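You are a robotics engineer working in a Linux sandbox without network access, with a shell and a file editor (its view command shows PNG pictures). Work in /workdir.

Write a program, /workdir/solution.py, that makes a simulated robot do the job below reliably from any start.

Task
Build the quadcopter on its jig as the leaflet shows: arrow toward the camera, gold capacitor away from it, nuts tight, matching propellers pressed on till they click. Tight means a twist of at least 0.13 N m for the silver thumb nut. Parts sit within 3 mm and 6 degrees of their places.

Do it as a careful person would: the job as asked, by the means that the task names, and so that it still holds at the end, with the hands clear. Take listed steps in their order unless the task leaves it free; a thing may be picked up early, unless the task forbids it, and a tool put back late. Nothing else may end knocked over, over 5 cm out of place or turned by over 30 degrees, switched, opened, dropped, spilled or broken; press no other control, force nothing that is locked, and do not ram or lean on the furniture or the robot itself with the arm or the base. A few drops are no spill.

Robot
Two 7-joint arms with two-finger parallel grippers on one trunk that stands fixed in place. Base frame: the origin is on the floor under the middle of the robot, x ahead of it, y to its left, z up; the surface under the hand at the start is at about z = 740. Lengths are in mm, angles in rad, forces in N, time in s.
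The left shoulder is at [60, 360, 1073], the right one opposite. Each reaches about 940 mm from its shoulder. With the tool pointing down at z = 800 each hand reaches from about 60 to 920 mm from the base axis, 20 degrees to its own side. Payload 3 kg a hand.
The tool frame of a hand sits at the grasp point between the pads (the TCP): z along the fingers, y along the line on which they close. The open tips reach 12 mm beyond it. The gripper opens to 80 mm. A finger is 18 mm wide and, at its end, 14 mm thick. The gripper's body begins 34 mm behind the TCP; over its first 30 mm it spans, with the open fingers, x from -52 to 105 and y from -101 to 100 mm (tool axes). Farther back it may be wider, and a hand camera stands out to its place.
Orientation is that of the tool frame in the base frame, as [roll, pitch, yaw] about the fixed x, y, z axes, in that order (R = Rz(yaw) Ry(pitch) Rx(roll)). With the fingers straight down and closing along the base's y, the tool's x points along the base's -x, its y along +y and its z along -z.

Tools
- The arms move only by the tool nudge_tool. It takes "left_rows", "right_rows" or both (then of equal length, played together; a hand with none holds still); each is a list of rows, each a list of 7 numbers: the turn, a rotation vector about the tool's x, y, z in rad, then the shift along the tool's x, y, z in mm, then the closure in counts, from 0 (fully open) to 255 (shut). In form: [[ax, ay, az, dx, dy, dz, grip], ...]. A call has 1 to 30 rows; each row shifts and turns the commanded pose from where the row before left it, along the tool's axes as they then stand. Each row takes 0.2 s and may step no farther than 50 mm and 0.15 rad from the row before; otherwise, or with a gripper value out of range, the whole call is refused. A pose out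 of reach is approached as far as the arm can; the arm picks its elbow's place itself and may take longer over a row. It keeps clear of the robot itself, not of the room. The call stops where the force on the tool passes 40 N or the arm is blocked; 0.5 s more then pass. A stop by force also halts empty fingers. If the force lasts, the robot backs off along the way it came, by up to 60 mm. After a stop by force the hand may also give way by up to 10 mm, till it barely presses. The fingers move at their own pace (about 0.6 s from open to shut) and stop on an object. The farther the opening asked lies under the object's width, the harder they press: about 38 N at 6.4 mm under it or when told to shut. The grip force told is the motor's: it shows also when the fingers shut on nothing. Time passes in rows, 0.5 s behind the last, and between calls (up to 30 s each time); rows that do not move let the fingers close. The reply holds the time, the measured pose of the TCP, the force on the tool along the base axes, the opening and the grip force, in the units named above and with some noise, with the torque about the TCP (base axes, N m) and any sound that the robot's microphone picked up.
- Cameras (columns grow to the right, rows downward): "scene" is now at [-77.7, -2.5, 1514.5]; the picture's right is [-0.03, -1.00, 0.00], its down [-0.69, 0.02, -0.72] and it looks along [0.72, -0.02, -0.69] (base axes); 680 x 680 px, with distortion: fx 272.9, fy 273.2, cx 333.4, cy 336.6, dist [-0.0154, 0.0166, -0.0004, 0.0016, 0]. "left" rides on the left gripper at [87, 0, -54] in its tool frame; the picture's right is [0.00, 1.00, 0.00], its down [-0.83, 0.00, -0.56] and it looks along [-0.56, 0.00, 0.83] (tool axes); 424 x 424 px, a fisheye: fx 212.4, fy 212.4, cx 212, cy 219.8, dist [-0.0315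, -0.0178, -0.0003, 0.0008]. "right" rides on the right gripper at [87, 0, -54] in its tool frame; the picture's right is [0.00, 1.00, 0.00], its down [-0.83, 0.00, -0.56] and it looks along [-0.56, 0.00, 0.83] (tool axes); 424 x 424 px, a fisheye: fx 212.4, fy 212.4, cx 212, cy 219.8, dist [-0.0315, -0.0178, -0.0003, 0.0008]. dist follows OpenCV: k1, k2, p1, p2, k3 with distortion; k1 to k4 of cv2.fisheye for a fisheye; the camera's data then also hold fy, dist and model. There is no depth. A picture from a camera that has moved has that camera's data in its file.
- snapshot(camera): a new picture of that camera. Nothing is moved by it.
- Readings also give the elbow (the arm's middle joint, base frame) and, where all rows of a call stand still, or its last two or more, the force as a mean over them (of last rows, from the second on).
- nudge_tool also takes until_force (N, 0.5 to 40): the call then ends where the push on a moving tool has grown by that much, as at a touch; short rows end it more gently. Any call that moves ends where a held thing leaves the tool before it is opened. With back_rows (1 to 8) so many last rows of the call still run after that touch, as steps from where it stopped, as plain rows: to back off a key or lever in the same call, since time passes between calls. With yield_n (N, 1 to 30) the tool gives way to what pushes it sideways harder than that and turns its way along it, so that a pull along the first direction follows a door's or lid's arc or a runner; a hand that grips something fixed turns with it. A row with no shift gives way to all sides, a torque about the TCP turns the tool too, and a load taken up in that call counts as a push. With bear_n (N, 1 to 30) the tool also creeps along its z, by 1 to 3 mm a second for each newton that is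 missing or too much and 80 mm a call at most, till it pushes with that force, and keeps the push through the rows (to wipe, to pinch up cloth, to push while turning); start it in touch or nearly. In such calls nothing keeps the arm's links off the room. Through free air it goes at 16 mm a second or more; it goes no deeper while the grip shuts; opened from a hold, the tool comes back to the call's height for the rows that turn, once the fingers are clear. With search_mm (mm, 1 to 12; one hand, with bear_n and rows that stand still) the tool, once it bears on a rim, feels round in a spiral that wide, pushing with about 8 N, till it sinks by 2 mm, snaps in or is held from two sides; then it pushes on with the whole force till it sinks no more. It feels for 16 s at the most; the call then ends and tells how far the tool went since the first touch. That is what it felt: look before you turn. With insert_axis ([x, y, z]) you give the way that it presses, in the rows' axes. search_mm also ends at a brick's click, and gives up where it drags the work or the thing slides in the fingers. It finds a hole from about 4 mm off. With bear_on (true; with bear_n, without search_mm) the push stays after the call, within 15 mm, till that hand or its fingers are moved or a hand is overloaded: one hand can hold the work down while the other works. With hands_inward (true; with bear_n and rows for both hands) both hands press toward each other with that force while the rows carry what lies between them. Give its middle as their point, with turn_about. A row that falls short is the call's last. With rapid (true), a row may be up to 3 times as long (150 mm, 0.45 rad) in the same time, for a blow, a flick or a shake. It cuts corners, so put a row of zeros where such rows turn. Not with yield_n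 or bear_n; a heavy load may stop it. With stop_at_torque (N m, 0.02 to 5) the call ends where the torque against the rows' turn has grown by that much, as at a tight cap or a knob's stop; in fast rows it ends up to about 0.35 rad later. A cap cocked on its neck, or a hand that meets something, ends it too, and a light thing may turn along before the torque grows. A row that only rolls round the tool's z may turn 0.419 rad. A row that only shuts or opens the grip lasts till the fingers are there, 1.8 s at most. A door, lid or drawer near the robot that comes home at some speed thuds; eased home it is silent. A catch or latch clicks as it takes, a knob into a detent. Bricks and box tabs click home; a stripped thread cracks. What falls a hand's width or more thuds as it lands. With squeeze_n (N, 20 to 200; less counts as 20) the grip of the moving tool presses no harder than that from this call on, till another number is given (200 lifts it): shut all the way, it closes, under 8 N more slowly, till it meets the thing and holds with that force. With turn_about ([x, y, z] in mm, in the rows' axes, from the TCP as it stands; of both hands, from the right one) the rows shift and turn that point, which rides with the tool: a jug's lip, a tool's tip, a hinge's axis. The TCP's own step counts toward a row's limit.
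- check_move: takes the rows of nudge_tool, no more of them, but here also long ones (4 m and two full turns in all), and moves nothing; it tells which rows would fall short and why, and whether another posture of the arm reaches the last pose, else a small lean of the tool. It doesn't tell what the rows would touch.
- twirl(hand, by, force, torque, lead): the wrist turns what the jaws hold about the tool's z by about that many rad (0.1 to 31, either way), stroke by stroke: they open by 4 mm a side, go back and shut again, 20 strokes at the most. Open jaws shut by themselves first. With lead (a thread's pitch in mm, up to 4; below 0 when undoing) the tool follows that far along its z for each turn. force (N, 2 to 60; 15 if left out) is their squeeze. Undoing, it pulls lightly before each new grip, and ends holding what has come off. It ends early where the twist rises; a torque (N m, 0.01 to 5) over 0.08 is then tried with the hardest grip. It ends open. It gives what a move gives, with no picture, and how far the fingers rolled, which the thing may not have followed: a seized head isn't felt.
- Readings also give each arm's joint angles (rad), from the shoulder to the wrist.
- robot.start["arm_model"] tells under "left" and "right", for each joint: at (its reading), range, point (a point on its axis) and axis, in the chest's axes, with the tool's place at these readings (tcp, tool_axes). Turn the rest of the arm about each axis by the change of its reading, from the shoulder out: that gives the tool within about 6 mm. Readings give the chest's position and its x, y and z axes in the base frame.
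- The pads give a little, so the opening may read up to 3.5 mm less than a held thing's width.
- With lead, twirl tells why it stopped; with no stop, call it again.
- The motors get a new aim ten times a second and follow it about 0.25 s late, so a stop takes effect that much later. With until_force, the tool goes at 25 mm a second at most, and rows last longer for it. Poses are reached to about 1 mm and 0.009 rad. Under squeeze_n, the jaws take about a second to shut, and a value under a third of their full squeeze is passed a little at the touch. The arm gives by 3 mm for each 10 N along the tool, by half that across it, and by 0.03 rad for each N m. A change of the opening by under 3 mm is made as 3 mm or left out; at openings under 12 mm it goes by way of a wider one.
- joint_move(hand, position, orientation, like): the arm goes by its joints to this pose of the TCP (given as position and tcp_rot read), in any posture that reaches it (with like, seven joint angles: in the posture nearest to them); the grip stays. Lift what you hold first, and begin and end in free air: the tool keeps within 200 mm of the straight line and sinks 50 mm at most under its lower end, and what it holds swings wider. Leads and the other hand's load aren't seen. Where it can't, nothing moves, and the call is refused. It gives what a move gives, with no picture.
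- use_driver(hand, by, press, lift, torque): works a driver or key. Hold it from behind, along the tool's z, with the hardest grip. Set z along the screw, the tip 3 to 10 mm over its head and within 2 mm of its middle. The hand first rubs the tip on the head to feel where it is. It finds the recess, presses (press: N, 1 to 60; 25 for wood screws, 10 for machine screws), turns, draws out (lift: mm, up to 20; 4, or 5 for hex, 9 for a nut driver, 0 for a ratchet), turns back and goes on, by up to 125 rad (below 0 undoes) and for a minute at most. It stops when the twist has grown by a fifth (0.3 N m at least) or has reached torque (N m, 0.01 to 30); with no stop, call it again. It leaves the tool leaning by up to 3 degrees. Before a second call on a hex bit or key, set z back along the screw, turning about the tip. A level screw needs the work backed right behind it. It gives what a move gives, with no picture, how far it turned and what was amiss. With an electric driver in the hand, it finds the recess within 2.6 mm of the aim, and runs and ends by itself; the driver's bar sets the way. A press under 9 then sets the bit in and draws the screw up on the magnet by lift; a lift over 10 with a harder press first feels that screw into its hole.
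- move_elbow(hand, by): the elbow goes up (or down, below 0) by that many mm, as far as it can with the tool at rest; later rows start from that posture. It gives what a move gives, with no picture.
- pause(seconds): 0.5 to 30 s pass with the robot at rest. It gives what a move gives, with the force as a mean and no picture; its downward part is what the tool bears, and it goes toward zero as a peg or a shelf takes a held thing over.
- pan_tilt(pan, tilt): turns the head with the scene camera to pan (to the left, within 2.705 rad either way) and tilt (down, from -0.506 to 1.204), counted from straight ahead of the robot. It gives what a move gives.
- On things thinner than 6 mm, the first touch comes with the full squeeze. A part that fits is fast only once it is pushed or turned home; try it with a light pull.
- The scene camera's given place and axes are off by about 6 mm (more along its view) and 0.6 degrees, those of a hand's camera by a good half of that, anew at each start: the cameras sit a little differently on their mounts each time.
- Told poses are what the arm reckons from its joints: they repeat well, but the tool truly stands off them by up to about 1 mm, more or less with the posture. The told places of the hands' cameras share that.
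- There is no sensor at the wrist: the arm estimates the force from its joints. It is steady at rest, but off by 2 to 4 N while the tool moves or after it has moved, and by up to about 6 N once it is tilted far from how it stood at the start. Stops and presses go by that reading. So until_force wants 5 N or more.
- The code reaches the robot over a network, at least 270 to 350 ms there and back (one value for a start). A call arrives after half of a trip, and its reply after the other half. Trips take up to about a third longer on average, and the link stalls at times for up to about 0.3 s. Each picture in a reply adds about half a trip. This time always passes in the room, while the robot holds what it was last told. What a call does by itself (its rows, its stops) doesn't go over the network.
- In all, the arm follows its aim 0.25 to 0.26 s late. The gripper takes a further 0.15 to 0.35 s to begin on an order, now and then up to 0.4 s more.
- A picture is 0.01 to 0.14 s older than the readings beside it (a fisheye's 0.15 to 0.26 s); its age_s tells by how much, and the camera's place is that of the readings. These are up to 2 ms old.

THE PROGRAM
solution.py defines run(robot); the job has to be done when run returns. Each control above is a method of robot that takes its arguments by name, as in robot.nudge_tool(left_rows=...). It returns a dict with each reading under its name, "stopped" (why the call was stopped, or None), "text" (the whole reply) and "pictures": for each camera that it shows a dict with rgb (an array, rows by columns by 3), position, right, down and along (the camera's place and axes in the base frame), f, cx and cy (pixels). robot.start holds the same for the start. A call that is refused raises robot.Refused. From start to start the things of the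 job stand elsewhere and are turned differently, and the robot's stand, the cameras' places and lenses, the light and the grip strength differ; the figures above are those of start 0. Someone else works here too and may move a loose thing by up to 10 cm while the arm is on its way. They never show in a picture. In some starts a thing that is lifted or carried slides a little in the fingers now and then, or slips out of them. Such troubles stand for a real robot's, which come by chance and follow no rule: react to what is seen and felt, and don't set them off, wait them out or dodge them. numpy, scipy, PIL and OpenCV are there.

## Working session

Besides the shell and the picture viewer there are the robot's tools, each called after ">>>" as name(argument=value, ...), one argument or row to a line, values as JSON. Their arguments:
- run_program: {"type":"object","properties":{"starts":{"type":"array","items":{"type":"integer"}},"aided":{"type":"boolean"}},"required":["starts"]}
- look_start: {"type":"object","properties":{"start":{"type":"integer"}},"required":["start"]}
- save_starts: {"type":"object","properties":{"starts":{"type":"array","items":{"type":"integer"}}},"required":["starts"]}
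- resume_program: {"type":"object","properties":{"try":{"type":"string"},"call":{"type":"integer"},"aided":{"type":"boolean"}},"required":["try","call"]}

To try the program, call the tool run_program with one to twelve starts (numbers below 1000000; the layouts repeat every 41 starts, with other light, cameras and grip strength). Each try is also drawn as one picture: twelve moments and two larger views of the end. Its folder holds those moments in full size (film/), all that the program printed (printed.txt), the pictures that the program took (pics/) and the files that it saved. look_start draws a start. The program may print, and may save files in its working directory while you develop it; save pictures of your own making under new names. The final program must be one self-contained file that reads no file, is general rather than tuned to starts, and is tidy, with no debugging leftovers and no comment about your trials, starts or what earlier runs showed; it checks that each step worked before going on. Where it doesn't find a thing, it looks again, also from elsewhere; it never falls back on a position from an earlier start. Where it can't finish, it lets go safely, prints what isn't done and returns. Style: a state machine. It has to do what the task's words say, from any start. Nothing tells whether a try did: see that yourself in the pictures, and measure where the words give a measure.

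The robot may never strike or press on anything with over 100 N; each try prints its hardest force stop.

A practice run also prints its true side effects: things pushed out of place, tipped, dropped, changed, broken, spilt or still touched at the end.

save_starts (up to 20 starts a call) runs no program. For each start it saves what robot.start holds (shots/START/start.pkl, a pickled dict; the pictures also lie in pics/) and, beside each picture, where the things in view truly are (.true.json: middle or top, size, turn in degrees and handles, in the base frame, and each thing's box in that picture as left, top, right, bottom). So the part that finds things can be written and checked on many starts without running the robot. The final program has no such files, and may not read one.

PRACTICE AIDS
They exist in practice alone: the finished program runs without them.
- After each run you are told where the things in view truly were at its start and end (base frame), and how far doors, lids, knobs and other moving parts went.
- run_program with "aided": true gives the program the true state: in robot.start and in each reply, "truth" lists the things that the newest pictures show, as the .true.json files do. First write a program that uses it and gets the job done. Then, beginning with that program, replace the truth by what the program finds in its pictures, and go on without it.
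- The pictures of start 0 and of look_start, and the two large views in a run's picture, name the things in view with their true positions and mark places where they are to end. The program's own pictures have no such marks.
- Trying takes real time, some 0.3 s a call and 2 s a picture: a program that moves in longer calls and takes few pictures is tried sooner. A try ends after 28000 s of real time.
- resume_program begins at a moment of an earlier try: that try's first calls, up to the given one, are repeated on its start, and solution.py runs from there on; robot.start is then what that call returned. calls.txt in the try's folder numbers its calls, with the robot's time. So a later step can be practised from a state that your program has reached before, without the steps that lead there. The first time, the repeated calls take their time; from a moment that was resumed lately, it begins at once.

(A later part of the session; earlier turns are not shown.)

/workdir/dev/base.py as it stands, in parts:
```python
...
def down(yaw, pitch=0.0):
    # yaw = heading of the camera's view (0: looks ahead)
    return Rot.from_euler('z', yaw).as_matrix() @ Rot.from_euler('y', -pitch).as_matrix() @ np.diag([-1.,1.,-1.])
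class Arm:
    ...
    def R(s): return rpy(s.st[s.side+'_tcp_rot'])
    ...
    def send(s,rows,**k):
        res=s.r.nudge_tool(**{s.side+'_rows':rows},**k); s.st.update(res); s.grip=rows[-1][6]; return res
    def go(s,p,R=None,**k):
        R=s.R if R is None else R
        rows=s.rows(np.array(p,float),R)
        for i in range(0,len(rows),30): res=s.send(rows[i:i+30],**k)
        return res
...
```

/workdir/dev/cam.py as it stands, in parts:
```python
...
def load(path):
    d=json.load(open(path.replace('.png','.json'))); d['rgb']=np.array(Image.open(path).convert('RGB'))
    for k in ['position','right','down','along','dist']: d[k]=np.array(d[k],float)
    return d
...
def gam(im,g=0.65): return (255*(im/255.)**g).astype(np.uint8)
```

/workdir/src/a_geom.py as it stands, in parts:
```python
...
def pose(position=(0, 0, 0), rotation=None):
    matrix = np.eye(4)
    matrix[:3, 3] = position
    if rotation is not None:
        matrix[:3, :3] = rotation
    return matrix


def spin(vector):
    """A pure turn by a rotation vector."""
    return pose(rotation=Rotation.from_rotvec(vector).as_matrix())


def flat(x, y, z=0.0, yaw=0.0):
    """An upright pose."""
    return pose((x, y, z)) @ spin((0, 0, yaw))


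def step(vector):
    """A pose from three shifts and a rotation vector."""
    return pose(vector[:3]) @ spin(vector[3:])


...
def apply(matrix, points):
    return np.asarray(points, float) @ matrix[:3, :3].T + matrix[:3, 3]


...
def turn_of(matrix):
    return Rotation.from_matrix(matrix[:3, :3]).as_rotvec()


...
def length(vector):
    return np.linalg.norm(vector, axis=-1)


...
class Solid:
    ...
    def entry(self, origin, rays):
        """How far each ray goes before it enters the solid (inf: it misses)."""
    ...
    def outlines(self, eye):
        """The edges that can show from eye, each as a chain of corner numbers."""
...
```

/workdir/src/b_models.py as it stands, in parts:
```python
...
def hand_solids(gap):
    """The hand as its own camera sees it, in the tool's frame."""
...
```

```bash
cd /workdir; head -c 9000 runs/008_start1/printed.txt
```

```text
clock: 3.7
left_position: [700.0, 50.0, 899.7]
left_tcp_rot: [3.14, -0.002, -3.14]
left_force: [-0.1, -2.0, 1.2]
left_moment: [0.32, 0.02, -0.14]
left_finger_gap: 80.0
left_gripper_force: 0.1
left_joint angles: [0.36, 0.691, 0.115, 1.508, -0.091, 0.951, 0.503]
left_elbow: [304.2, 258.0, 1264.0]
right_position: [519.9, -380.8, 1000.3]
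right_tcp_rot: [3.142, 0.0, -3.142]
right_force: [-0.2, -0.7, -1.1]
right_moment: [0.07, 0.18, 0.07]
right_finger_gap: 80.0
right_gripper_force: 0.1
right_joint angles: [-0.016, -0.166, -0.028, 2.456, -0.007, 0.852, -0.04]
right_elbow: [89.0, -362.9, 1398.1]
left joints allow a turn about the tool's z of: [4.538, -1.92]
chest position: [-0.3, -0.0, 1073.1]
chest axes: [[1.0, -0.0001, 0.0001], [0.0001, 1.0, -0.0001], [-0.0001, 0.0001, 1.0]]
head pan, tilt: [0.0, 0.935]
[700.   50.  899.7]
rest p [700.   50.  899.7] rv [1.59 2.   1.59] cam [ 86.71  -0.08 -53.03] [613.4  49.7 952.9] F None t None
rest p [700.   50.  899.7] rv [1.59 2.   1.59] cam [ 86.71   0.32 -53.03] [613.4  50.1 952.9] F None t None
rest p [700.   50.  899.7] rv [1.59 2.   1.59] cam [ 86.71   0.32 -53.03] [613.4  50.1 952.9] F None t None
rest p [700.   50.  899.7] rv [1.59 2.   1.59] cam [ 86.71   0.32 -53.03] [613.4  50.1 952.9] F None t None
[700.   50.  899.7]
zero p [700.   50.  899.7] rv [-0.59  0.   -0.41] cam [ 86.6    0.03 -53.2 ] [613.4  50.1 952.9] F None t None
[700.   50.  899.7]
zero p [700.   50.  899.7] rv [-0.59  0.   -0.41] cam [ 86.6    0.03 -53.2 ] [613.4  50.1 952.9] F None t None
[700.   50.  899.7]
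zero p [700.   50.  899.7] rv [-0.59  0.   -0.41] cam [ 86.6    0.03 -53.2 ] [613.4  50.1 952.9] F None t None
y+.2 p [700.   50.  899.7] rv [-0.59  0.   -0.41] cam [ 86.6    0.03 -53.2 ] [613.4  50.1 952.9] F None t None
y+.2 p [700.   50.  899.7] rv [-0.59  0.   -0.41] cam [ 86.6    0.03 -53.2 ] [613.4  50.1 952.9] F None t None
y+.2 p [700.1  51.  899.8] rv [-0.59  0.   -0.41] cam [ 86.5    0.13 -53.2 ] [613.6  51.2 953. ] F None t None
y+.2 p [700.   51.  899.8] rv [-0.59  0.   -0.41] cam [ 86.4    0.13 -53.2 ] [613.6  51.2 953. ] F None t None
y+.2 p [700.   51.  899.8] rv [-0.59  0.   -0.41] cam [ 86.4    0.13 -53.2 ] [613.6  51.2 953. ] F None t None
y-.2 p [700.   51.  899.8] rv [-0.59  0.   -0.41] cam [ 86.4    0.13 -53.2 ] [613.6  51.2 953. ] F None t None
y-.2 p [700.   51.  899.8] rv [-0.59  0.   -0.41] cam [ 86.4    0.13 -53.2 ] [613.6  51.2 953. ] F None t None
y-.2 p [700.   51.  899.8] rv [-0.59  0.   -0.41] cam [ 86.4    0.13 -53.2 ] [613.6  51.2 953. ] F None t None
y-.2 p [700.1  50.1 899.6] rv [-0.59  0.   -0.41] cam [ 86.5   -0.07 -53.4 ] [613.6  50.1 953. ] F None t None
y-.2 p [700.1  50.2 899.7] rv [-0.59  0.   -0.41] cam [ 86.5   -0.17 -53.4 ] [613.6  50.1 953.1] F None t None
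x-.4 p [700.1  50.2 899.7] rv [-0.59  0.   -0.41] cam [ 86.5   -0.17 -53.4 ] [613.6  50.1 953.1] F None t None
x-.4 p [699.1  49.8 900. ] rv [-0.59  0.   -0.41] cam [ 86.5    0.13 -52.9 ] [612.6  50.  952.9] F None t None
x-.4 p [699.1  49.9 899.8] rv [-0.59  0.   -0.41] cam [ 86.5    0.03 -53.  ] [612.6  50.  952.8] F None t None
x-.4 p [699.1  49.9 899.8] rv [-0.59  0.   -0.41] cam [ 86.5    0.03 -53.  ] [612.6  50.  952.8] F None t None
[789.2  60.3 860.4]
go p [789.2  60.3 860.4] rv [  1.68   6.06 705.58] cam [ 86.64   0.73 -52.77] [723.1   4.7 913.6] F None t None
[789.9  60.1 859.8]
go p [789.9  60.1 859.8] rv [ -2.04  -5.09 701.58] cam [ 86.39   0.98 -53.05] [723.    5.1 912.5] F None t None
[789.9  60.2 859.8]
go p [789.9  60.2 859.8] rv [ -2.41  -4.12 693.59] cam [ 86.57   0.13 -53.26] [723.    5.  912.8] F None t None
None [0.393, 1.164, -0.019, 0.761, 0.021, 1.222, 1.079]
far p [800.2  59.5 860. ] rv [  1.08   4.74 701.59] cam [ 86.57   0.19 -52.55] [734.2   3.8 912.9] F None t None
None [0.386, 1.307, -0.019, 0.496, 0.021, 1.34, 1.077]
far p [808.9  60.1 859.9] rv [  0.13   4.39 699.59] cam [ 85.83   0.39 -53.46] [743.2   5.2 913.7] F None t None
None [0.384, 1.309, -0.019, 0.492, 0.021, 1.344, 1.077]
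far p [809.   60.8 860.2] rv [  0.12   4.39 701.59] cam [ 86.36   0.09 -53.05] [743.2   5.2 913.6] F None t None
None [0.384, 1.309, -0.019, 0.492, 0.021, 1.344, 1.077]
far p [809.   60.8 860.2] rv [  0.12   4.39 701.59] cam [ 86.36   0.09 -53.05] [743.2   5.2 913.6] F None t None
clock: 41.2
left_position: [809.0, 60.8, 860.2]
left_tcp_rot: [3.14, -0.004, -2.44]
left_force: [2.4, -2.1, 1.2]
left_moment: [0.36, 0.05, -0.01]
left_finger_gap: 80.0
left_gripper_force: 0.1
left_joint angles: [0.384, 1.309, -0.019, 0.492, 0.021, 1.344, 1.077]
left_elbow: [363.0, 239.0, 1075.1]
left hand out of reach, approached as far as the arm can: row 1 (row 1: the arm is stretched; short by 21.0 mm and 0.0 rad)
right_position: [519.9, -380.6, 1000.0]
right_tcp_rot: [3.142, 0.0, -3.142]
right_force: [-0.2, -0.2, -1.2]
right_moment: [-0.07, 0.04, 0.14]
right_finger_gap: 80.0
right_gripper_force: 0.0
right_joint angles: [-0.016, -0.166, -0.028, 2.456, -0.007, 0.852, -0.038]
right_elbow: [89.0, -362.9, 1398.1]
left joints allow a turn about the tool's z of: [4.712, -1.047]
chest position: [-0.2, -0.1, 1073.1]
chest axes: [[1.0, 0.0, 0.0], [0.0, 1.0, 0.0], [0.0, 0.0, 1.0]]
head pan, tilt: [0.0, 0.935]
up p [809.1  60.7 869.5] rv [  0.12   4.39 701.59] cam [ 86.31   0.3  -53.35] [743.2   5.3 923.2] F None t None
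back p [650.1 100.4 899.8] rv [ 1.58 -4.   -5.59] cam [ 86.29  -0.2  -53.35] [563.6 100.6 952.8] F None t None
{'stopped': None, 'text': 'left hand would fall short: row 1 (row 1: the arm is stretched; short by 127.0 mm and 0.0 rad; no clear posture reaches the last pose from here)', 'left hand would fall short': 'row 1 (row 1: the arm is stretched; short by 127.0 mm and 0.0 rad; no clear posture reaches the last pose from here)', 'pictures': {}}
-1 None [0.223, 0.665, 0.267, 1.578, -0.208, 0.93, -0.438] [306.0, 281.0, 1272.9] [690.3  60.  899.7] -1.001592653589793
-2 None [0.084, 0.696, 0.442, 1.574, -0.344, 0.949, -1.363] [316.0, 303.0, 1267.0] [690.3  60.1 899.6] -1.9995926535897932
-3 None [-0.042, 0.745, 0.607, 1.567, -0.487, 0.984, -2.283] [326.0, 324.1, 1258.9] [690.   60.3 900. ] -2.996592653589793
-3.5 None [-0.12, 0.792, 0.714, 1.557, -0.576, 1.014, -2.744] [332.9, 338.7, 1251.0] [690.3  60.  899.5] 2.7815926535897932
-3.8 None [-0.15, 0.808, 0.757, 1.559, -0.623, 1.023, -3.016] [335.0, 344.1, 1248.0] [690.4  60.  900.7] 2.483592653589793
-4.0 None [-0.166, 0.824, 0.785, 1.552, -0.651, 1.044, -3.203] [337.1, 347.0, 1244.9] [689.8  59.8 900.1] 2.284592653589793
-2.5 None [0.009, 0.724, 0.538, 1.569, -0.419, 0.967, -1.817] [322.1, 314.9, 1263.2] [690.1  60.1 899.4] -2.4945926535897933
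-1 None [0.218, 0.658, 0.274, 1.585, -0.208, 0.927, -0.442] [305.1, 283.0, 1274.0] [689.7  60.1 901.4] -1.005592653589793
0.5 None [0.443, 0.644, 0.002, 1.581, -0.007, 0.92, 0.953] [290.9, 250.0, 1276.0] [690.   59.8 900.2] 0.5025926535897933
1.5 None [0.583, 0.649, -0.169, 1.587, 0.136, 0.915, 1.864] [281.1, 230.9, 1275.0] [690.5  60.3 899.8] 1.4995926535897932
1.8 None [0.77, 0.684, -0.4, 1.58, 0.311, 0.941, 2.066] [268.0, 202.9, 1270.0] [690.2  61.7 900.6] 1.7995926535897933
1 None [0.271, 0.658, 0.213, 1.576, -0.164, 0.93, -0.463] [303.1, -273.9, 1274.0] [690.  -59.3 900. ] 1.001592653589793
2 None [0.124, 0.681, 0.389, 1.585, -0.304, 0.934, -1.388] [311.9, -296.8, 1271.0] [689.6 -61.  899.6] 2.003592653589793
2.5 None [0.056, 0.702, 0.478, 1.578, -0.372, 0.951, -1.845] [316.8, -308.1, 1266.8] [689.6 -59.7 901. ] 2.499592653589793
2.8 None [0.017, 0.719, 0.527, 1.574, -0.415, 0.96, -2.121] [321.1, -314.0, 1263.9] [690.  -59.8 899.5] 2.7975926535897933
1 None [0.271, 0.658, 0.211, 1.578, -0.162, 0.925, -0.457] [303.0, -275.0, 1274.1] [690.6 -60.3 899.8] 0.9925926535897931
-1 None [0.557, 0.648, -0.138, 1.587, 0.108, 0.913, 1.379] [283.1, -234.0, 1275.9] [690.4 -60.3 899.9] -0.9985926535897934
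-2.5 None [1.344, 1.529, -1.604, 1.491, 1.531, 1.606, 2.073] [210.8, -71.1, 1088.8] [690.2 -58.7 899.8] -2.221592653589793
-3 None [1.346, 1.527, -1.604, 1.492, 1.529, 1.606, 2.072] [210.8, -71.1, 1088.8] [689.9 -59.9 899.6] -2.221592653589793
-3.3 None [1.346, 1.527, -1.604, 1.492, 1.529, 1.606, 2.072] [210.8, -71.1, 1088.8] [689.9 -59.9 899.5] -2.221592653589793
```

```bash
cd /workdir; cat > dev/e5.py <<'E'
def run(robot):
    st=dict(robot.start); L=Arm(robot,'left',st); R=Arm(robot,'right',st); log=[]
    def M(row,n=1,**k):
        r=L.send([list(row)+[0]]*n,**k); c=robot.snapshot(camera='left')['pictures']['left']
        log.append(dict(row=np.array(row)*n,cam=c,p=L.p,R=L.R)); pickle.dump(log,open('log.pkl','wb'))
    R.go([520,-380,1000],down(0))
    L.go([760,0,850],down(0))
    M([0]*6)
    for d in (2.3,2.3,2.3,1.3,1.3,1.3,-0.7,-0.7,-0.7,-0.3,-0.3,-0.3): M([0,0,0,0,d,0])
    for d in (0.23,0.23,0.23,0.23): M([0,0,0,d,0,0],10)
    for d in (0.3,0.3,0.3): M([0,0,0,0,d,-3]); M([0,0,0,d,0,3])
    for d in (0.003,0.003,0.003,0.003,0.013,0.013,0.013,-0.021,-0.021): M([0,0,d,0,0,0])
    for d in (0.003,0.003,0.003,-0.013,0.024,-0.020): M([0,d,0,0,0,0])
    for d in (0.003,0.003,0.003): M([d,0,0,0,0,-3]); M([d,0,0,0,0,3])
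    M([0,0,0,0.03,0.03,-1],10,until_force=8);M([0,0,0,0.03,0.03,1],10,until_force=8)
E
cat dev/base.py dev/e5.py > solution.py
cat > src/c_vision.py <<'E'
# ---------------------------------------------------------------- seeing

STUFFS = list(LOOKS)
UNKNOWN = len(STUFFS)
LOOK_TABLE = np.array([*LOOKS.values(), LOOKS["vague"]])
MOUNT = pose((86.6, 0, -53.4), Rotation.from_matrix([[0, -0.8268, -0.5625], [1, 0, 0], [0, -0.5625, 0.8268]])
             .as_matrix())


def tint(rgb):
    """Brightness and two hues of colours that are scaled to the gripper's white."""
    red, green, blue = np.moveaxis(np.maximum(rgb, 0), -1, 0)
    total = red + green + blue + 0.25
    return np.stack([np.log(total / 3.25), (red - green) / total, ((red + green) / 2 - blue) / total], -1)


def misfit(tints, stuff):
    """How unlike the stuffs (by number) these tints are, in squared spreads."""
    looks = LOOK_TABLE[stuff]
    return (((tints - looks[..., :3]) / looks[..., [3, 4, 4]]) ** 2).sum(-1)


class View:
    """One picture of a hand's fisheye, with where the hand stood."""

    def __init__(self, picture, gap, mount):
        axes = np.array([picture[name] for name in ("right", "down", "along")], float).T
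        self.tool = pose(picture["position"], Rotation.from_matrix(axes).as_matrix()) @ inv(MOUNT)
        self.camera = self.tool @ mount
        self.hand = (self.tool, hand_solids(round(gap, 1)))
        self.focal = np.array([picture["f"], picture["fy"]], float)
        self.centre = np.array([picture["cx"], picture["cy"]], float)
        self.bend = np.append(np.array(picture["dist"], float)[::-1], 1.0)
        rgb = np.asarray(picture["rgb"], np.float32)
        body = self.pixels(apply(self.tool, [(20, y, -46) for y in range(-30, 31, 2)])).round().astype(int)
        self.rgb = rgb / np.median(cv2.blur(rgb, (5, 5))[body[:, 1], body[:, 0]], axis=0)
        self.tints = tint(cv2.GaussianBlur(self.rgb, (0, 0), 0.8))
        self.matches = {}

    def pixels(self, points, camera=None):
        local = apply(inv(self.camera if camera is None else camera), points)
        off = length(local[..., :2]) + 1e-9
        angle = np.arctan2(off, local[..., 2])
        bent = angle * np.polyval(self.bend, np.minimum(angle, 1.5) ** 2)
        return self.centre + self.focal * local[..., :2] * (bent / off)[..., None]

    def rays(self, pixels):
        plane = (pixels - self.centre) / self.focal
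        bent = length(plane) + 1e-9
        angle = bent
        for _ in range(8):
            angle = bent / np.polyval(self.bend, np.minimum(angle, 1.5) ** 2)
        local = np.concatenate([plane * (np.sin(angle) / bent)[..., None], np.cos(angle)[..., None]], -1)
        return local @ self.camera[:3, :3].T

    def point(self, pixels, height):
        """Where the pixels' rays reach that height."""
        eye, rays = self.camera[:3, 3], self.rays(np.asarray(pixels, float))
        return eye + rays * ((height - eye[2]) / np.minimum(rays[..., 2], -0.05))[..., None]

    def inside(self, pixels, margin=0):
        size = np.array(self.rgb.shape[1::-1])
        return ((length((pixels - self.centre) / self.focal) < 1 - margin / self.focal[0])
                & (pixels > margin).all(-1) & (pixels < size - 1 - margin).all(-1))

    def colours(self, pixels):
        grid = np.asarray(pixels, np.float32).reshape(len(pixels), -1, 2)
        found = cv2.remap(self.rgb, grid[..., 0], grid[..., 1], cv2.INTER_CUBIC)
        return found.reshape(*pixels.shape[:-1], 3)

    def match(self, stuff):
        """How well each pixel fits a stuff, from 0 to 1."""
        if stuff not in self.matches:
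            self.matches[stuff] = 1 / (1 + (misfit(self.tints, STUFFS.index(stuff)) / 9) ** 2)
        return self.matches[stuff]

    def cast(self, rays, scene):
        """Depth and stuff of what each ray meets first among the scene's (pose, solids)."""
        depth, stuff = np.full(len(rays), np.inf), np.full(len(rays), UNKNOWN)
        for place, solids in scene:
            eye, local = apply(inv(place), self.camera[:3, 3]), rays @ place[:3, :3]
            for solid in solids:
                far = solid.entry(eye, local)
                nearer = far < depth
                depth[nearer], stuff[nearer] = far[nearer], STUFFS.index(solid.stuff)
        return depth, stuff


E
python3 - <<'E'
old=open('/workdir/runs/006_start1/solution.py').read()
E
cat > /tmp/edges.txt <<'E'
class Edges:
    """The visible edges of a shape in a view, and where the picture really shows them."""

    def __init__(self, view, place, solids, others, reach):
        self.view = view
        self._sample(place, solids)
        self._keep_visible(place, [(place, solids)] + others, reach)
        self.expected = len(self.points)
        self.weights = np.zeros(0)
        if self.expected:
            self._measure(reach)

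    def _sample(self, place, solids):
        eye = apply(inv(place), self.view.camera[:3, 3])
        corners = np.vstack([solid.corners for solid in solids])
        pixels = self.view.pixels(apply(place, corners))
        first, starts, ends, shares = 0, [], [], []
        for solid in solids:
            for chain in solid.outlines(eye):
                chain = chain + first
                run = np.append(0, np.cumsum(length(np.diff(pixels[chain], axis=0)) + 1e-6))
                marks = np.arange(1.0, run[-1], 2.0)
                link = np.searchsorted(run, marks) - 1
                share = (marks - run[link]) / (run[link + 1] - run[link])
                clear = solid.smooth | (np.minimum(marks - run[link], run[link + 1] - marks) > 1.5)
                starts.append(chain[link][clear])
                ends.append(chain[link + 1][clear])
                shares.append(share[clear])
            first += len(solid.corners)
        self.starts, self.ends, self.shares = (np.concatenate(part) for part in (starts, ends, shares))
        along = corners[self.ends] - corners[self.starts]
        self.points = corners[self.starts] + self.shares[:, None] * along
        self.pixels = self.view.pixels(apply(place, self.points))
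        way = self.view.pixels(apply(place, self.points + 0.01 * along)) - self.pixels
        self.normals = way[:, ::-1] * (1, -1) / (length(way)[:, None] + 1e-12)
        self.sides = np.zeros((len(way), 2), int)

    def _keep(self, mask):
        for name in ("starts", "ends", "shares", "points", "pixels", "normals", "sides"):
            setattr(self, name, getattr(self, name)[mask])

    def _keep_visible(self, place, scene, reach):
        self._keep(self.view.inside(self.pixels, reach + 4))
        beside = np.array([-2.2, -0.4, 0, 0.4, 2.2])[:, None, None]
        rays = self.view.rays(self.pixels + beside * self.normals).reshape(-1, 3)
        depth, stuff = (found.reshape(5, -1) for found in self.view.cast(rays, scene))
        in_front = depth[2] > length(apply(place, self.points) - self.view.camera[:3, 3]) - 0.4
        self.sides = stuff[[1, 3]].T
        self._keep(in_front & (stuff[0] == stuff[1]) & (stuff[3] == stuff[4]) & (stuff[1] != stuff[3])
                   & (stuff != STUFFS.index("vague")).all(0))

    def _measure(self, reach):
        across = np.arange(-reach - 3, reach + 3.1, 0.5)
        line = self.pixels[:, None] + across[:, None] * self.normals[:, None]
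        way = self.normals[:, None, ::-1] * (1, -1)
        profile = sum(self.view.colours(line + shift * way) for shift in (-1, 0, 1)) / 3
        before, after = profile[:, :-8], profile[:, 8:]
        change = after - before
        slope = ((profile[:, 5:-3] - profile[:, 3:-5] + 0.5 * (profile[:, 6:-2] - profile[:, 2:-6]))
                 * change).sum(-1) / (length(change) + 1e-6)
        tints = tint(before), tint(after)
        cost, swapped = (sum(np.minimum(misfit(tints[i], self.sides[:, [order[i]]]), 30) for i in (0, 1))
                         for order in ((0, 1), (1, 0)))
        peak = (slope >= np.roll(slope, 1, 1)) & (slope > np.roll(slope, -1, 1)) & (slope > 0.04)
        peak[:, [0, 1, -2, -1]] = False
        score = ((peak & (cost < 16) & (cost < swapped - 1)) * np.sqrt(np.abs(slope))
                 * np.exp(-cost / 16 - (across[4:-4] / reach) ** 2 / 2))
        rows, best = np.arange(len(score)), np.clip(score.argmax(1), 2, score.shape[1] - 3)
        low, top, high = (slope[rows, best + shift] for shift in (-1, 0, 1))
        offset = across[4:-4][best] + 0.25 * (low - high) / np.minimum(low - 2 * top + high, -1e-6)
        found = score[rows, best] > 0
        self.pixels = self.pixels + offset[:, None] * self.normals
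        self.weights = np.minimum(top / 0.25, 1.0)[found]
        self._keep(found)

    def errors(self, place, camera=None):
        """How far, in pixels, the shape's edges lie from the measured ones."""
        return ((self.view.pixels(apply(place, self.points), camera) - self.pixels) * self.normals).sum(1)


def solve(errors, edges, values, spreads, reach):
    """Robust least squares of the edges' errors; the values are drawn toward zero within their spreads."""
    weights = np.concatenate([edge.weights for edge in edges])
    tolerance = max(reach / 2.5, 0.8)
    now = errors(values)
    slopes = np.column_stack([(errors(values + delta) - now) / 1e-3 for delta in np.diag(spreads * 1e-3)])
    change = np.zeros(len(values))
    for _ in range(8):
        trust = weights / (1 + ((now + slopes @ change) / tolerance) ** 2) ** 2
        normal = slopes.T @ (trust[:, None] * slopes) + np.eye(len(values))
        change = -np.linalg.solve(normal, slopes.T @ (trust * now) + values / spreads)
    agreed = (np.abs(now + slopes @ change) < 1).sum() / max(sum(edge.expected for edge in edges), 20)
    return values + spreads * change, agreed


def refine(views, place, solids, others, spreads, reaches=(6, 4, 2.5, 2)):
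    """The pose near place at which the shape's edges fit the views, and the share of them that do."""
    values, spreads = np.zeros(6), np.array(spreads, float)
    for reach in reaches:
        edges = [Edges(view, place @ step(values), solids, [view.hand] + others, reach) for view in views]
        values, agreed = solve(lambda now: np.concatenate([edge.errors(place @ step(now)) for edge in edges]),
                               edges, values, spreads, reach)
    return place @ step(values), agreed


E
cat /tmp/edges.txt >> src/c_vision.py
```

```text
(no output)
```

>>> run_program(
  starts=[1],
)

```text
start 1: the program ran to its end; ended at 82 s after 94 calls; force stops 0; side effects: none; picture: runs/009_start1/film.png
truly, at the start (base frame, mm): orange motor arm middle [650.0, 333.0, 778.0], turned 1.0 degrees; green motor arm middle [651.0, 273.0, 778.0], turned 1.0 degrees; orange motor arm middle [653.0, 153.0, 778.0], turned 1.0 degrees; green motor arm middle [652.0, 213.0, 778.0], turned 1.0 degrees; speed controller middle [789.0, -164.0, 763.0], turned -80.0 degrees; flight controller middle [874.0, -149.0, 763.0], turned -80.0 degrees; top plate middle [856.0, -279.0, 765.0], turned -80.0 degrees; red sleeve middle [704.0, -164.0, 763.0], turned -80.0 degrees; red sleeve middle [714.0, -223.0, 763.0], turned -80.0 degrees; red sleeve middle [725.0, -282.0, 763.0], turned -80.0 degrees; red sleeve middle [735.0, -341.0, 763.0], turned -80.0 degrees; small orange propeller middle [876.0, 341.0, 750.0], turned -14.0 degrees; small green propeller middle [874.0, 433.0, 750.0], turned 34.0 degrees; small orange propeller middle [809.0, 270.0, 750.0], turned -4.0 degrees; small green propeller middle [828.0, 189.0, 750.0], turned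 22.0 degrees; silver thumb nut middle [640.0, -175.0, 755.0], turned -170.0 degrees
truly, at the end (base frame, mm): orange motor arm middle [650.0, 333.0, 778.0], turned 1.0 degrees; green motor arm middle [651.0, 273.0, 778.0], turned 1.0 degrees; orange motor arm middle [653.0, 153.0, 778.0], turned 1.0 degrees; green motor arm middle [652.0, 213.0, 778.0], turned 1.0 degrees; speed controller middle [789.0, -164.0, 763.0], turned -80.0 degrees; flight controller middle [874.0, -149.0, 763.0], turned -80.0 degrees; top plate middle [856.0, -279.0, 765.0], turned -80.0 degrees; red sleeve middle [704.0, -164.0, 763.0], turned -80.0 degrees; red sleeve middle [714.0, -223.0, 763.0], turned -80.0 degrees; red sleeve middle [725.0, -282.0, 763.0], turned -80.0 degrees; red sleeve middle [735.0, -341.0, 763.0], turned -80.0 degrees; small orange propeller middle [876.0, 341.0, 750.0], turned -14.0 degrees; small green propeller middle [874.0, 433.0, 750.0], turned 34.0 degrees; small orange propeller middle [809.0, 270.0, 750.0], turned -4.0 degrees; small green propeller middle [828.0, 189.0, 750.0], turned 22.0 degrees; silver thumb nut middle [640.0, -175.0, 755.0], turned -170.0 degrees
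```

```bash
cd /workdir/dev; export OMP_NUM_THREADS=1; mkdir -p old; cp lib.py old/; cat > lib.py <<'E'
import sys,pickle,glob,json,time
for _f in sorted(glob.glob('/workdir/src/*.py')): exec(compile(open(_f).read(),_f,'exec'),globals())
from PIL import Image
from cam import sheet,gam,load
np.set_printoptions(precision=2,suppress=True,linewidth=170)
def show(view,edges,crop=None,k=4,place=None,flip=True,wire=None):
    if crop is None:
        P=np.vstack([e.pixels for e in edges]) if edges else wire; lo=np.maximum(P.min(0)-12,0).astype(int); hi=np.minimum(P.max(0)+12,423).astype(int); crop=(lo[0],lo[1],hi[0],hi[1])
    im=gam(np.clip(view.rgb[crop[1]:crop[3],crop[0]:crop[2]]*190,0,255),0.75); im=cv2.resize(im,None,fx=k,fy=k,interpolation=cv2.INTER_CUBIC)
    f=lambda p:tuple(np.round((p-crop[:2]+.5)*k-.5).astype(int))
    if wire is not None:
        for p in wire: cv2.circle(im,f(p),0,(255,0,255),-1)
    for n,e in enumerate(edges):
        er=e.errors(place[n]) if place is not None else np.zeros(len(e.pixels))
        for p,nn,d in zip(e.pixels,e.normals,er):
            cv2.line(im,f(p),f(p+d*nn),(255,0,0),1); cv2.circle(im,f(p+d*nn),0,(0,255,0) if abs(d)<.5 else (255,255,0),-1)
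    return im[::-1,::-1] if flip else im
def wire(view,place,solids,others=[]):
    e=Edges.__new__(Edges); e.view=view; e._sample(place,solids)
    e._keep(view.inside(e.pixels))
    d,_=view.cast(view.rays(e.pixels),[(place,solids)]+others)
    return e.pixels[d>length(apply(place,e.points)-view.camera[:3,3])-0.4]
E
cat > /tmp/q.py <<'E'
import sys; sys.path.insert(0,'/workdir/dev')
from lib import *
log=pickle.load(open('/workdir/runs/009_start1/log.pkl','rb'))
he=MOUNT@step(np.r_[0.14,-1.91,-4.43,np.radians([-.15,.15,-.16])])
J=flat(750,0,740); C=None
for e in log:
    v=View(e['cam'],80,he)
    P,a=refine([v],J,JIG.solids,[],[2,2,2,.02,.02,.02],(3,2,2))
    true=J@inv(P)@v.tool; rd=pose(e['p'],e['R'])
    if C is None: C=np.eye(4); T0=true; R0=rd; V0=v.tool
    C=C@pose(e['row'][3:])@spin(e['row'][:3])
    f=lambda M:np.r_[M[:3,3],turn_of(M)*1000].round(1)
    print('cmd',f(C),'vis',f(inv(T0)@true),'read',f(inv(R0)@rd),'cam',f(inv(V0)@v.tool))
E
python3 /tmp/q.py | sed 's/  */ /g'
```

```text
cmd [0. 0. 0. 0. 0. 0.] vis [0. 0. 0. 0. 0. 0.] read [0. 0. 0. 0. 0. 0.] cam [0. 0. 0. 0. 0. 0.]
cmd [0. 2.3 0. 0. 0. 0. ] vis [0.1 2.8 0.3 1.5 0.7 0.1] read [0.6 2.7 0.6 0. 0. 0. ] cam [ 0.4 2.1 0.3 0.1 0.1 -0.2]
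cmd [0. 4.6 0. 0. 0. 0. ] vis [0.4 4.5 0.5 0.8 0.1 0.1] read [0.3 4.3 0.8 0. 0. 0. ] cam [ 0.4 4.1 0.5 0.3 -0.1 0. ]
cmd [0. 6.9 0. 0. 0. 0. ] vis [ 0.4 7. 0.4 1.3 -0.1 0. ] read [ 0.5 7. 0.5 1. -2. 0. ] cam [ 0.4 6.8 0.5 -0.2 -0.3 -0.2]
cmd [0. 8.2 0. 0. 0. 0. ] vis [0.1 8. 0.3 1.1 1.3 0.4] read [0.3 8. 0.4 1. 0. 0. ] cam [ 0.4 7.7 0.5 0.3 0.1 -0.2]
cmd [0. 9.5 0. 0. 0. 0. ] vis [ 0.2 10.2 0.5 1.7 1.2 0.7] read [ 0.3 10.2 0.5 0. 0. 0. ] cam [ 0.2 9.9 0.3 0.2 -0.1 -0.2]
cmd [ 0. 10.8 0. 0. 0. 0. ] vis [ 0.3 11. 0.5 0.4 1.2 0.1] read [ 0.2 11.2 0.6 0. 0. 0. ] cam [ 0.2 10.8 0.4 0. -0.3 0. ]
cmd [ 0. 10.1 0. 0. 0. 0. ] vis [ 0.2 11. 0.4 1.5 1.6 0.7] read [ 0.2 11.1 0.4 0. 0. 0. ] cam [ 0.2 10.8 0.4 0. -0.3 0.1]
cmd [0. 9.4 0. 0. 0. 0. ] vis [0.1 9.7 0.1 0.2 0.7 0.1] read [ 0.2 9.6 -0. 0. 0. 0. ] cam [ 0.4 9.3 0.1 0.3 -0.4 -0.1]
cmd [0. 8.7 0. 0. 0. 0. ] vis [0.2 8.8 0.3 1.5 0.9 0.6] read [0.2 8.7 0.3 0. 0. 0. ] cam [-0. 8.5 0.4 0.1 -0.2 -0.3]
cmd [0. 8.4 0. 0. 0. 0. ] vis [0.2 8.8 0.2 1. 0.9 0.4] read [0.1 8.8 0.3 0. 0. 0. ] cam [-0.1 8.6 0.3 0.2 -0.2 -0.3]
cmd [0. 8.1 0. 0. 0. 0. ] vis [0.2 8.8 0.2 1.7 1. 0.5] read [0.1 8.8 0.3 0. 0. 0. ] cam [-0. 8.6 0.3 0.2 -0.2 -0.3]
cmd [0. 7.8 0. 0. 0. 0. ] vis [0.2 7.7 0.3 0.7 1.5 0.3] read [0.2 7.7 0.3 0. 0. 0. ] cam [ 0.3 7.3 0.3 -0.2 -0. -0.3]
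cmd [2.3 7.8 0. 0. 0. 0. ] vis [2.1 7.7 0. 0.6 1.4 0.1] read [2.4 7.7 0.1 0. 0. 0. ] cam [ 2.2 7.6 0.3 0.2 -0.2 0.1]
cmd [4.6 7.8 0. 0. 0. 0. ] vis [ 4.2 7.7 -0. 0.3 0. -0.2] read [4.2 7.4 0.1 0. 0. 0. ] cam [ 4.2 7.4 0.2 0.1 -0.4 -0. ]
cmd [6.9 7.8 0. 0. 0. 0. ] vis [ 6.2 7.6 0. 0.2 0.9 -0. ] read [ 6.2 7.4 -0.1 0. 0. 0. ] cam [ 6.3 7.3 0.2 0.2 0.1 -0.4]
cmd [9.2 7.8 0. 0. 0. 0. ] vis [ 8.2 7.7 -0. 1.2 1. 0.3] read [8.1 7.7 0.1 0. 0. 0. ] cam [ 8.4 7.3 0.1 0.2 -0.2 -0.1]
cmd [ 9.2 8.1 -3. 0. 0. 0. ] vis [ 8.4 8.8 -2.3 -0.1 0.6 -0.4] read [ 8.5 8.7 -2.1 0. 0. 0. ] cam [ 8.4 8.5 -2.3 0. -0.1 -0.2]
cmd [9.5 8.1 0. 0. 0. 0. ] vis [8.1 8.6 0.2 0.7 0.1 0.2] read [8. 8.7 0.3 1. 0. 0. ] cam [ 7.9 8.2 0.4 0.1 -0.1 -0.1]
cmd [ 9.5 8.4 -3. 0. 0. 0. ] vis [ 8.3 8.7 -2.6 0.8 0.9 0.5] read [ 8.3 8.8 -2.6 0. 0. 0. ] cam [ 8.2 8.5 -2.5 -0.2 0.1 -0.1]
cmd [9.8 8.4 0. 0. 0. 0. ] vis [8.9 8.7 0.3 0.9 0.9 0.3] read [9. 8.6 0.3 0. 0. 0. ] cam [ 8.7 8.5 0.3 -0. 0.1 -0.1]
cmd [ 9.8 8.7 -3. 0. 0. 0. ] vis [ 9. 8.7 -2.7 1. -0.1 0. ] read [ 9.1 8.8 -2.5 0. 0. 0. ] cam [ 9.1 8.5 -2.5 -0.1 -0.1 -0.1]
cmd [10.1 8.7 0. 0. 0. 0. ] vis [ 9. 8.6 -0.1 0.8 0.2 0.4] read [ 8.9 8.5 -0.1 0. 0. 0. ] cam [ 8.9 8.3 -0. 0.1 -0.1 -0.2]
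cmd [10.1 8.7 0. 0. 0. 3. ] vis [ 9. 8.6 -0.1 0.6 0.1 0.3] read [ 8.9 8.5 -0.1 0. 0. 0. ] cam [ 8.9 8.3 -0.1 0.1 -0.1 -0.1]
cmd [10.1 8.7 0. 0. 0. 6. ] vis [ 9.1 8.8 -0.1 1.7 -0.4 9.3] read [ 8.9 8.5 -0.1 -0.2 0. 8.2] cam [ 9.2 8.3 -0. 0.3 -0.5 8.7]
cmd [10.1 8.7 0. 0. 0. 9. ] vis [ 9. 8.8 -0.1 2.1 -0.2 9.2] read [ 9. 8.5 -0.1 -0.2 0. 8.2] cam [ 9.2 8.3 -0. 0.3 -0.5 8.7]
cmd [10.1 8.7 0. 0. 0. 12. ] vis [ 9.1 8.8 -0.1 2.5 -0.4 9.4] read [ 9. 8.5 -0.1 -0.2 0. 8.2] cam [ 9.2 8.3 -0. 0.2 -0.5 8.6]
cmd [10.1 8.7 0. 0. 0. 25. ] vis [ 9.1 8.6 -0.1 1.2 -0.3 24.1] read [ 9. 8.4 -0.1 -0.2 0. 22.2] cam [ 9. 8.2 0.1 0.2 0. 23.5]
cmd [10.1 8.7 0. 0. 0. 38. ] vis [ 9.3 8.9 0. 0.1 -0.6 39.1] read [ 9.1 8.9 -0. -1. 0. 38.2] cam [ 9.2 8.7 0.2 -0.3 0.1 38.5]
cmd [10.1 8.7 0. 0. 0. 51. ] vis [ 9.2 8.9 0.2 1. 0.9 47.7] read [ 9.2 8.8 0.2 -1.2 -0. 47.2] cam [ 9.2 8.5 0.3 0. 0.1 46.8]
cmd [10.1 8.7 0. 0. 0. 30. ] vis [ 9.3 8.8 0.2 1.2 0.4 29.8] read [ 9.3 8.6 0.2 -1.2 -0. 29.2] cam [ 9.1 8.7 0.1 0.1 0. 29.6]
cmd [10.1 8.7 0. 0. 0. 9. ] vis [ 9.3 8.8 0.2 0.3 0.1 12.1] read [ 9.3 8.6 0.2 -1. 0. 12.2] cam [ 9.1 8.5 0.4 -0.3 0.6 12.4]
cmd [10.1 8.7 0. -0. 3. 9. ] vis [ 9.3 8.8 0.2 -0. 0.4 11.9] read [ 9.2 8.7 0.2 -1. 0. 12.2] cam [ 9.1 8.6 0.5 -0.3 0.6 12.2]
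cmd [10.1 8.7 0. -0. 6. 9. ] vis [ 9.1 8.9 -0.1 0.6 8.7 12.3] read [ 9.1 8.8 -0.2 -0. 8. 12.2] cam [ 9.1 8.8 0.2 0.1 8.9 12.3]
cmd [10.1 8.7 0. -0. 9. 9. ] vis [ 9.1 8.8 0.2 0.3 9.2 12.1] read [ 9.1 8.7 0.2 -0. 8. 12.2] cam [ 9.1 8.7 0.3 0.1 8.9 12.4]
cmd [10.1 8.7 0. 0. -4. 9. ] vis [ 9.4 8.7 0.3 -0. 0.1 12.2] read [ 9.4 8.7 0.3 -1.2 -0. 12.2] cam [ 9.4 8.7 0.2 -0.1 0.1 12.2]
cmd [10.1 8.7 0. -0.1 20. 9. ] vis [ 9. 8.9 0.3 0.8 18.2 12.6] read [ 9. 8.8 0.3 0.9 18. 12.2] cam [ 9.1 8.4 0.3 -0.2 17.7 12.5]
cmd [10.1 8.7 0. -0. 0. 9. ] vis [ 9.5 8.7 0.3 -0. 0.1 12.4] read [ 9.3 8.5 0.4 -0. 0. 12.2] cam [ 9.3 8.6 0.4 0.3 -0.1 12.8]
cmd [10.1 8.7 -3. 3. 0. 9. ] vis [ 9.3 8.7 -2.9 -0.1 1.3 12.7] read [ 9.4 8.7 -2.8 -0. 0. 12.2] cam [ 9.2 8.5 -2.8 -0.1 0.1 12.5]
cmd [10.1 8.7 -0. 6. 0. 9. ] vis [ 9.4 8.8 0. 0.3 -0.8 12.2] read [ 9.5 8.8 0.1 -0. 0. 12.2] cam [ 9.3 8.5 0.1 0. 0.1 12.7]
cmd [10.1 8.7 -3. 9. 0. 9. ] vis [ 8.9 9.6 -2.6 9.9 0.2 12.9] read [ 8.9 9.6 -2.5 8. 0.1 12.2] cam [ 8.7 9.2 -2.7 8.9 0.1 12.6]
cmd [10.1 8.7 -0. 12. 0.1 9. ] vis [ 8.9 9.2 0.2 10.3 -0.7 12.9] read [ 8.8 8.8 0.4 8. 0.1 12.2] cam [ 8.7 8.8 0.3 9. 0.1 12.1]
cmd [10.1 8.7 -3. 15. 0.1 9. ] vis [ 8.7 9.6 -2.7 19.1 0.6 12.6] read [ 8.7 9.7 -2.6 17. 0.1 12.2] cam [ 8.8 9.1 -2.8 17.4 0.3 12.2]
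cmd [10.1 8.7 -0. 18. 0.1 9. ] vis [ 8.9 9.2 0.2 17.1 0.8 12.6] read [ 9. 9.2 0.2 17. 0.1 12.2] cam [ 8.7 9.1 0.3 17.2 0.4 12.3]
cmd [ 10.4 9.2 -10. 18. 0.1 9. ] vis [ 8.7 9.4 -9.4 17.5 0.1 12.6] read [ 8.7 9.2 -9.3 17. 0.1 12.2] cam [ 8.8 9.1 -9.4 17.4 -0. 12.5]
cmd [10.7 9.3 0. 18. 0.1 9. ] vis [ 9.3 9.6 0. 19.5 1.2 13.4] read [ 9.3 9.5 0.2 17. 0.1 12.2] cam [ 9.3 9.4 0. 17.1 0.4 12. ]
```

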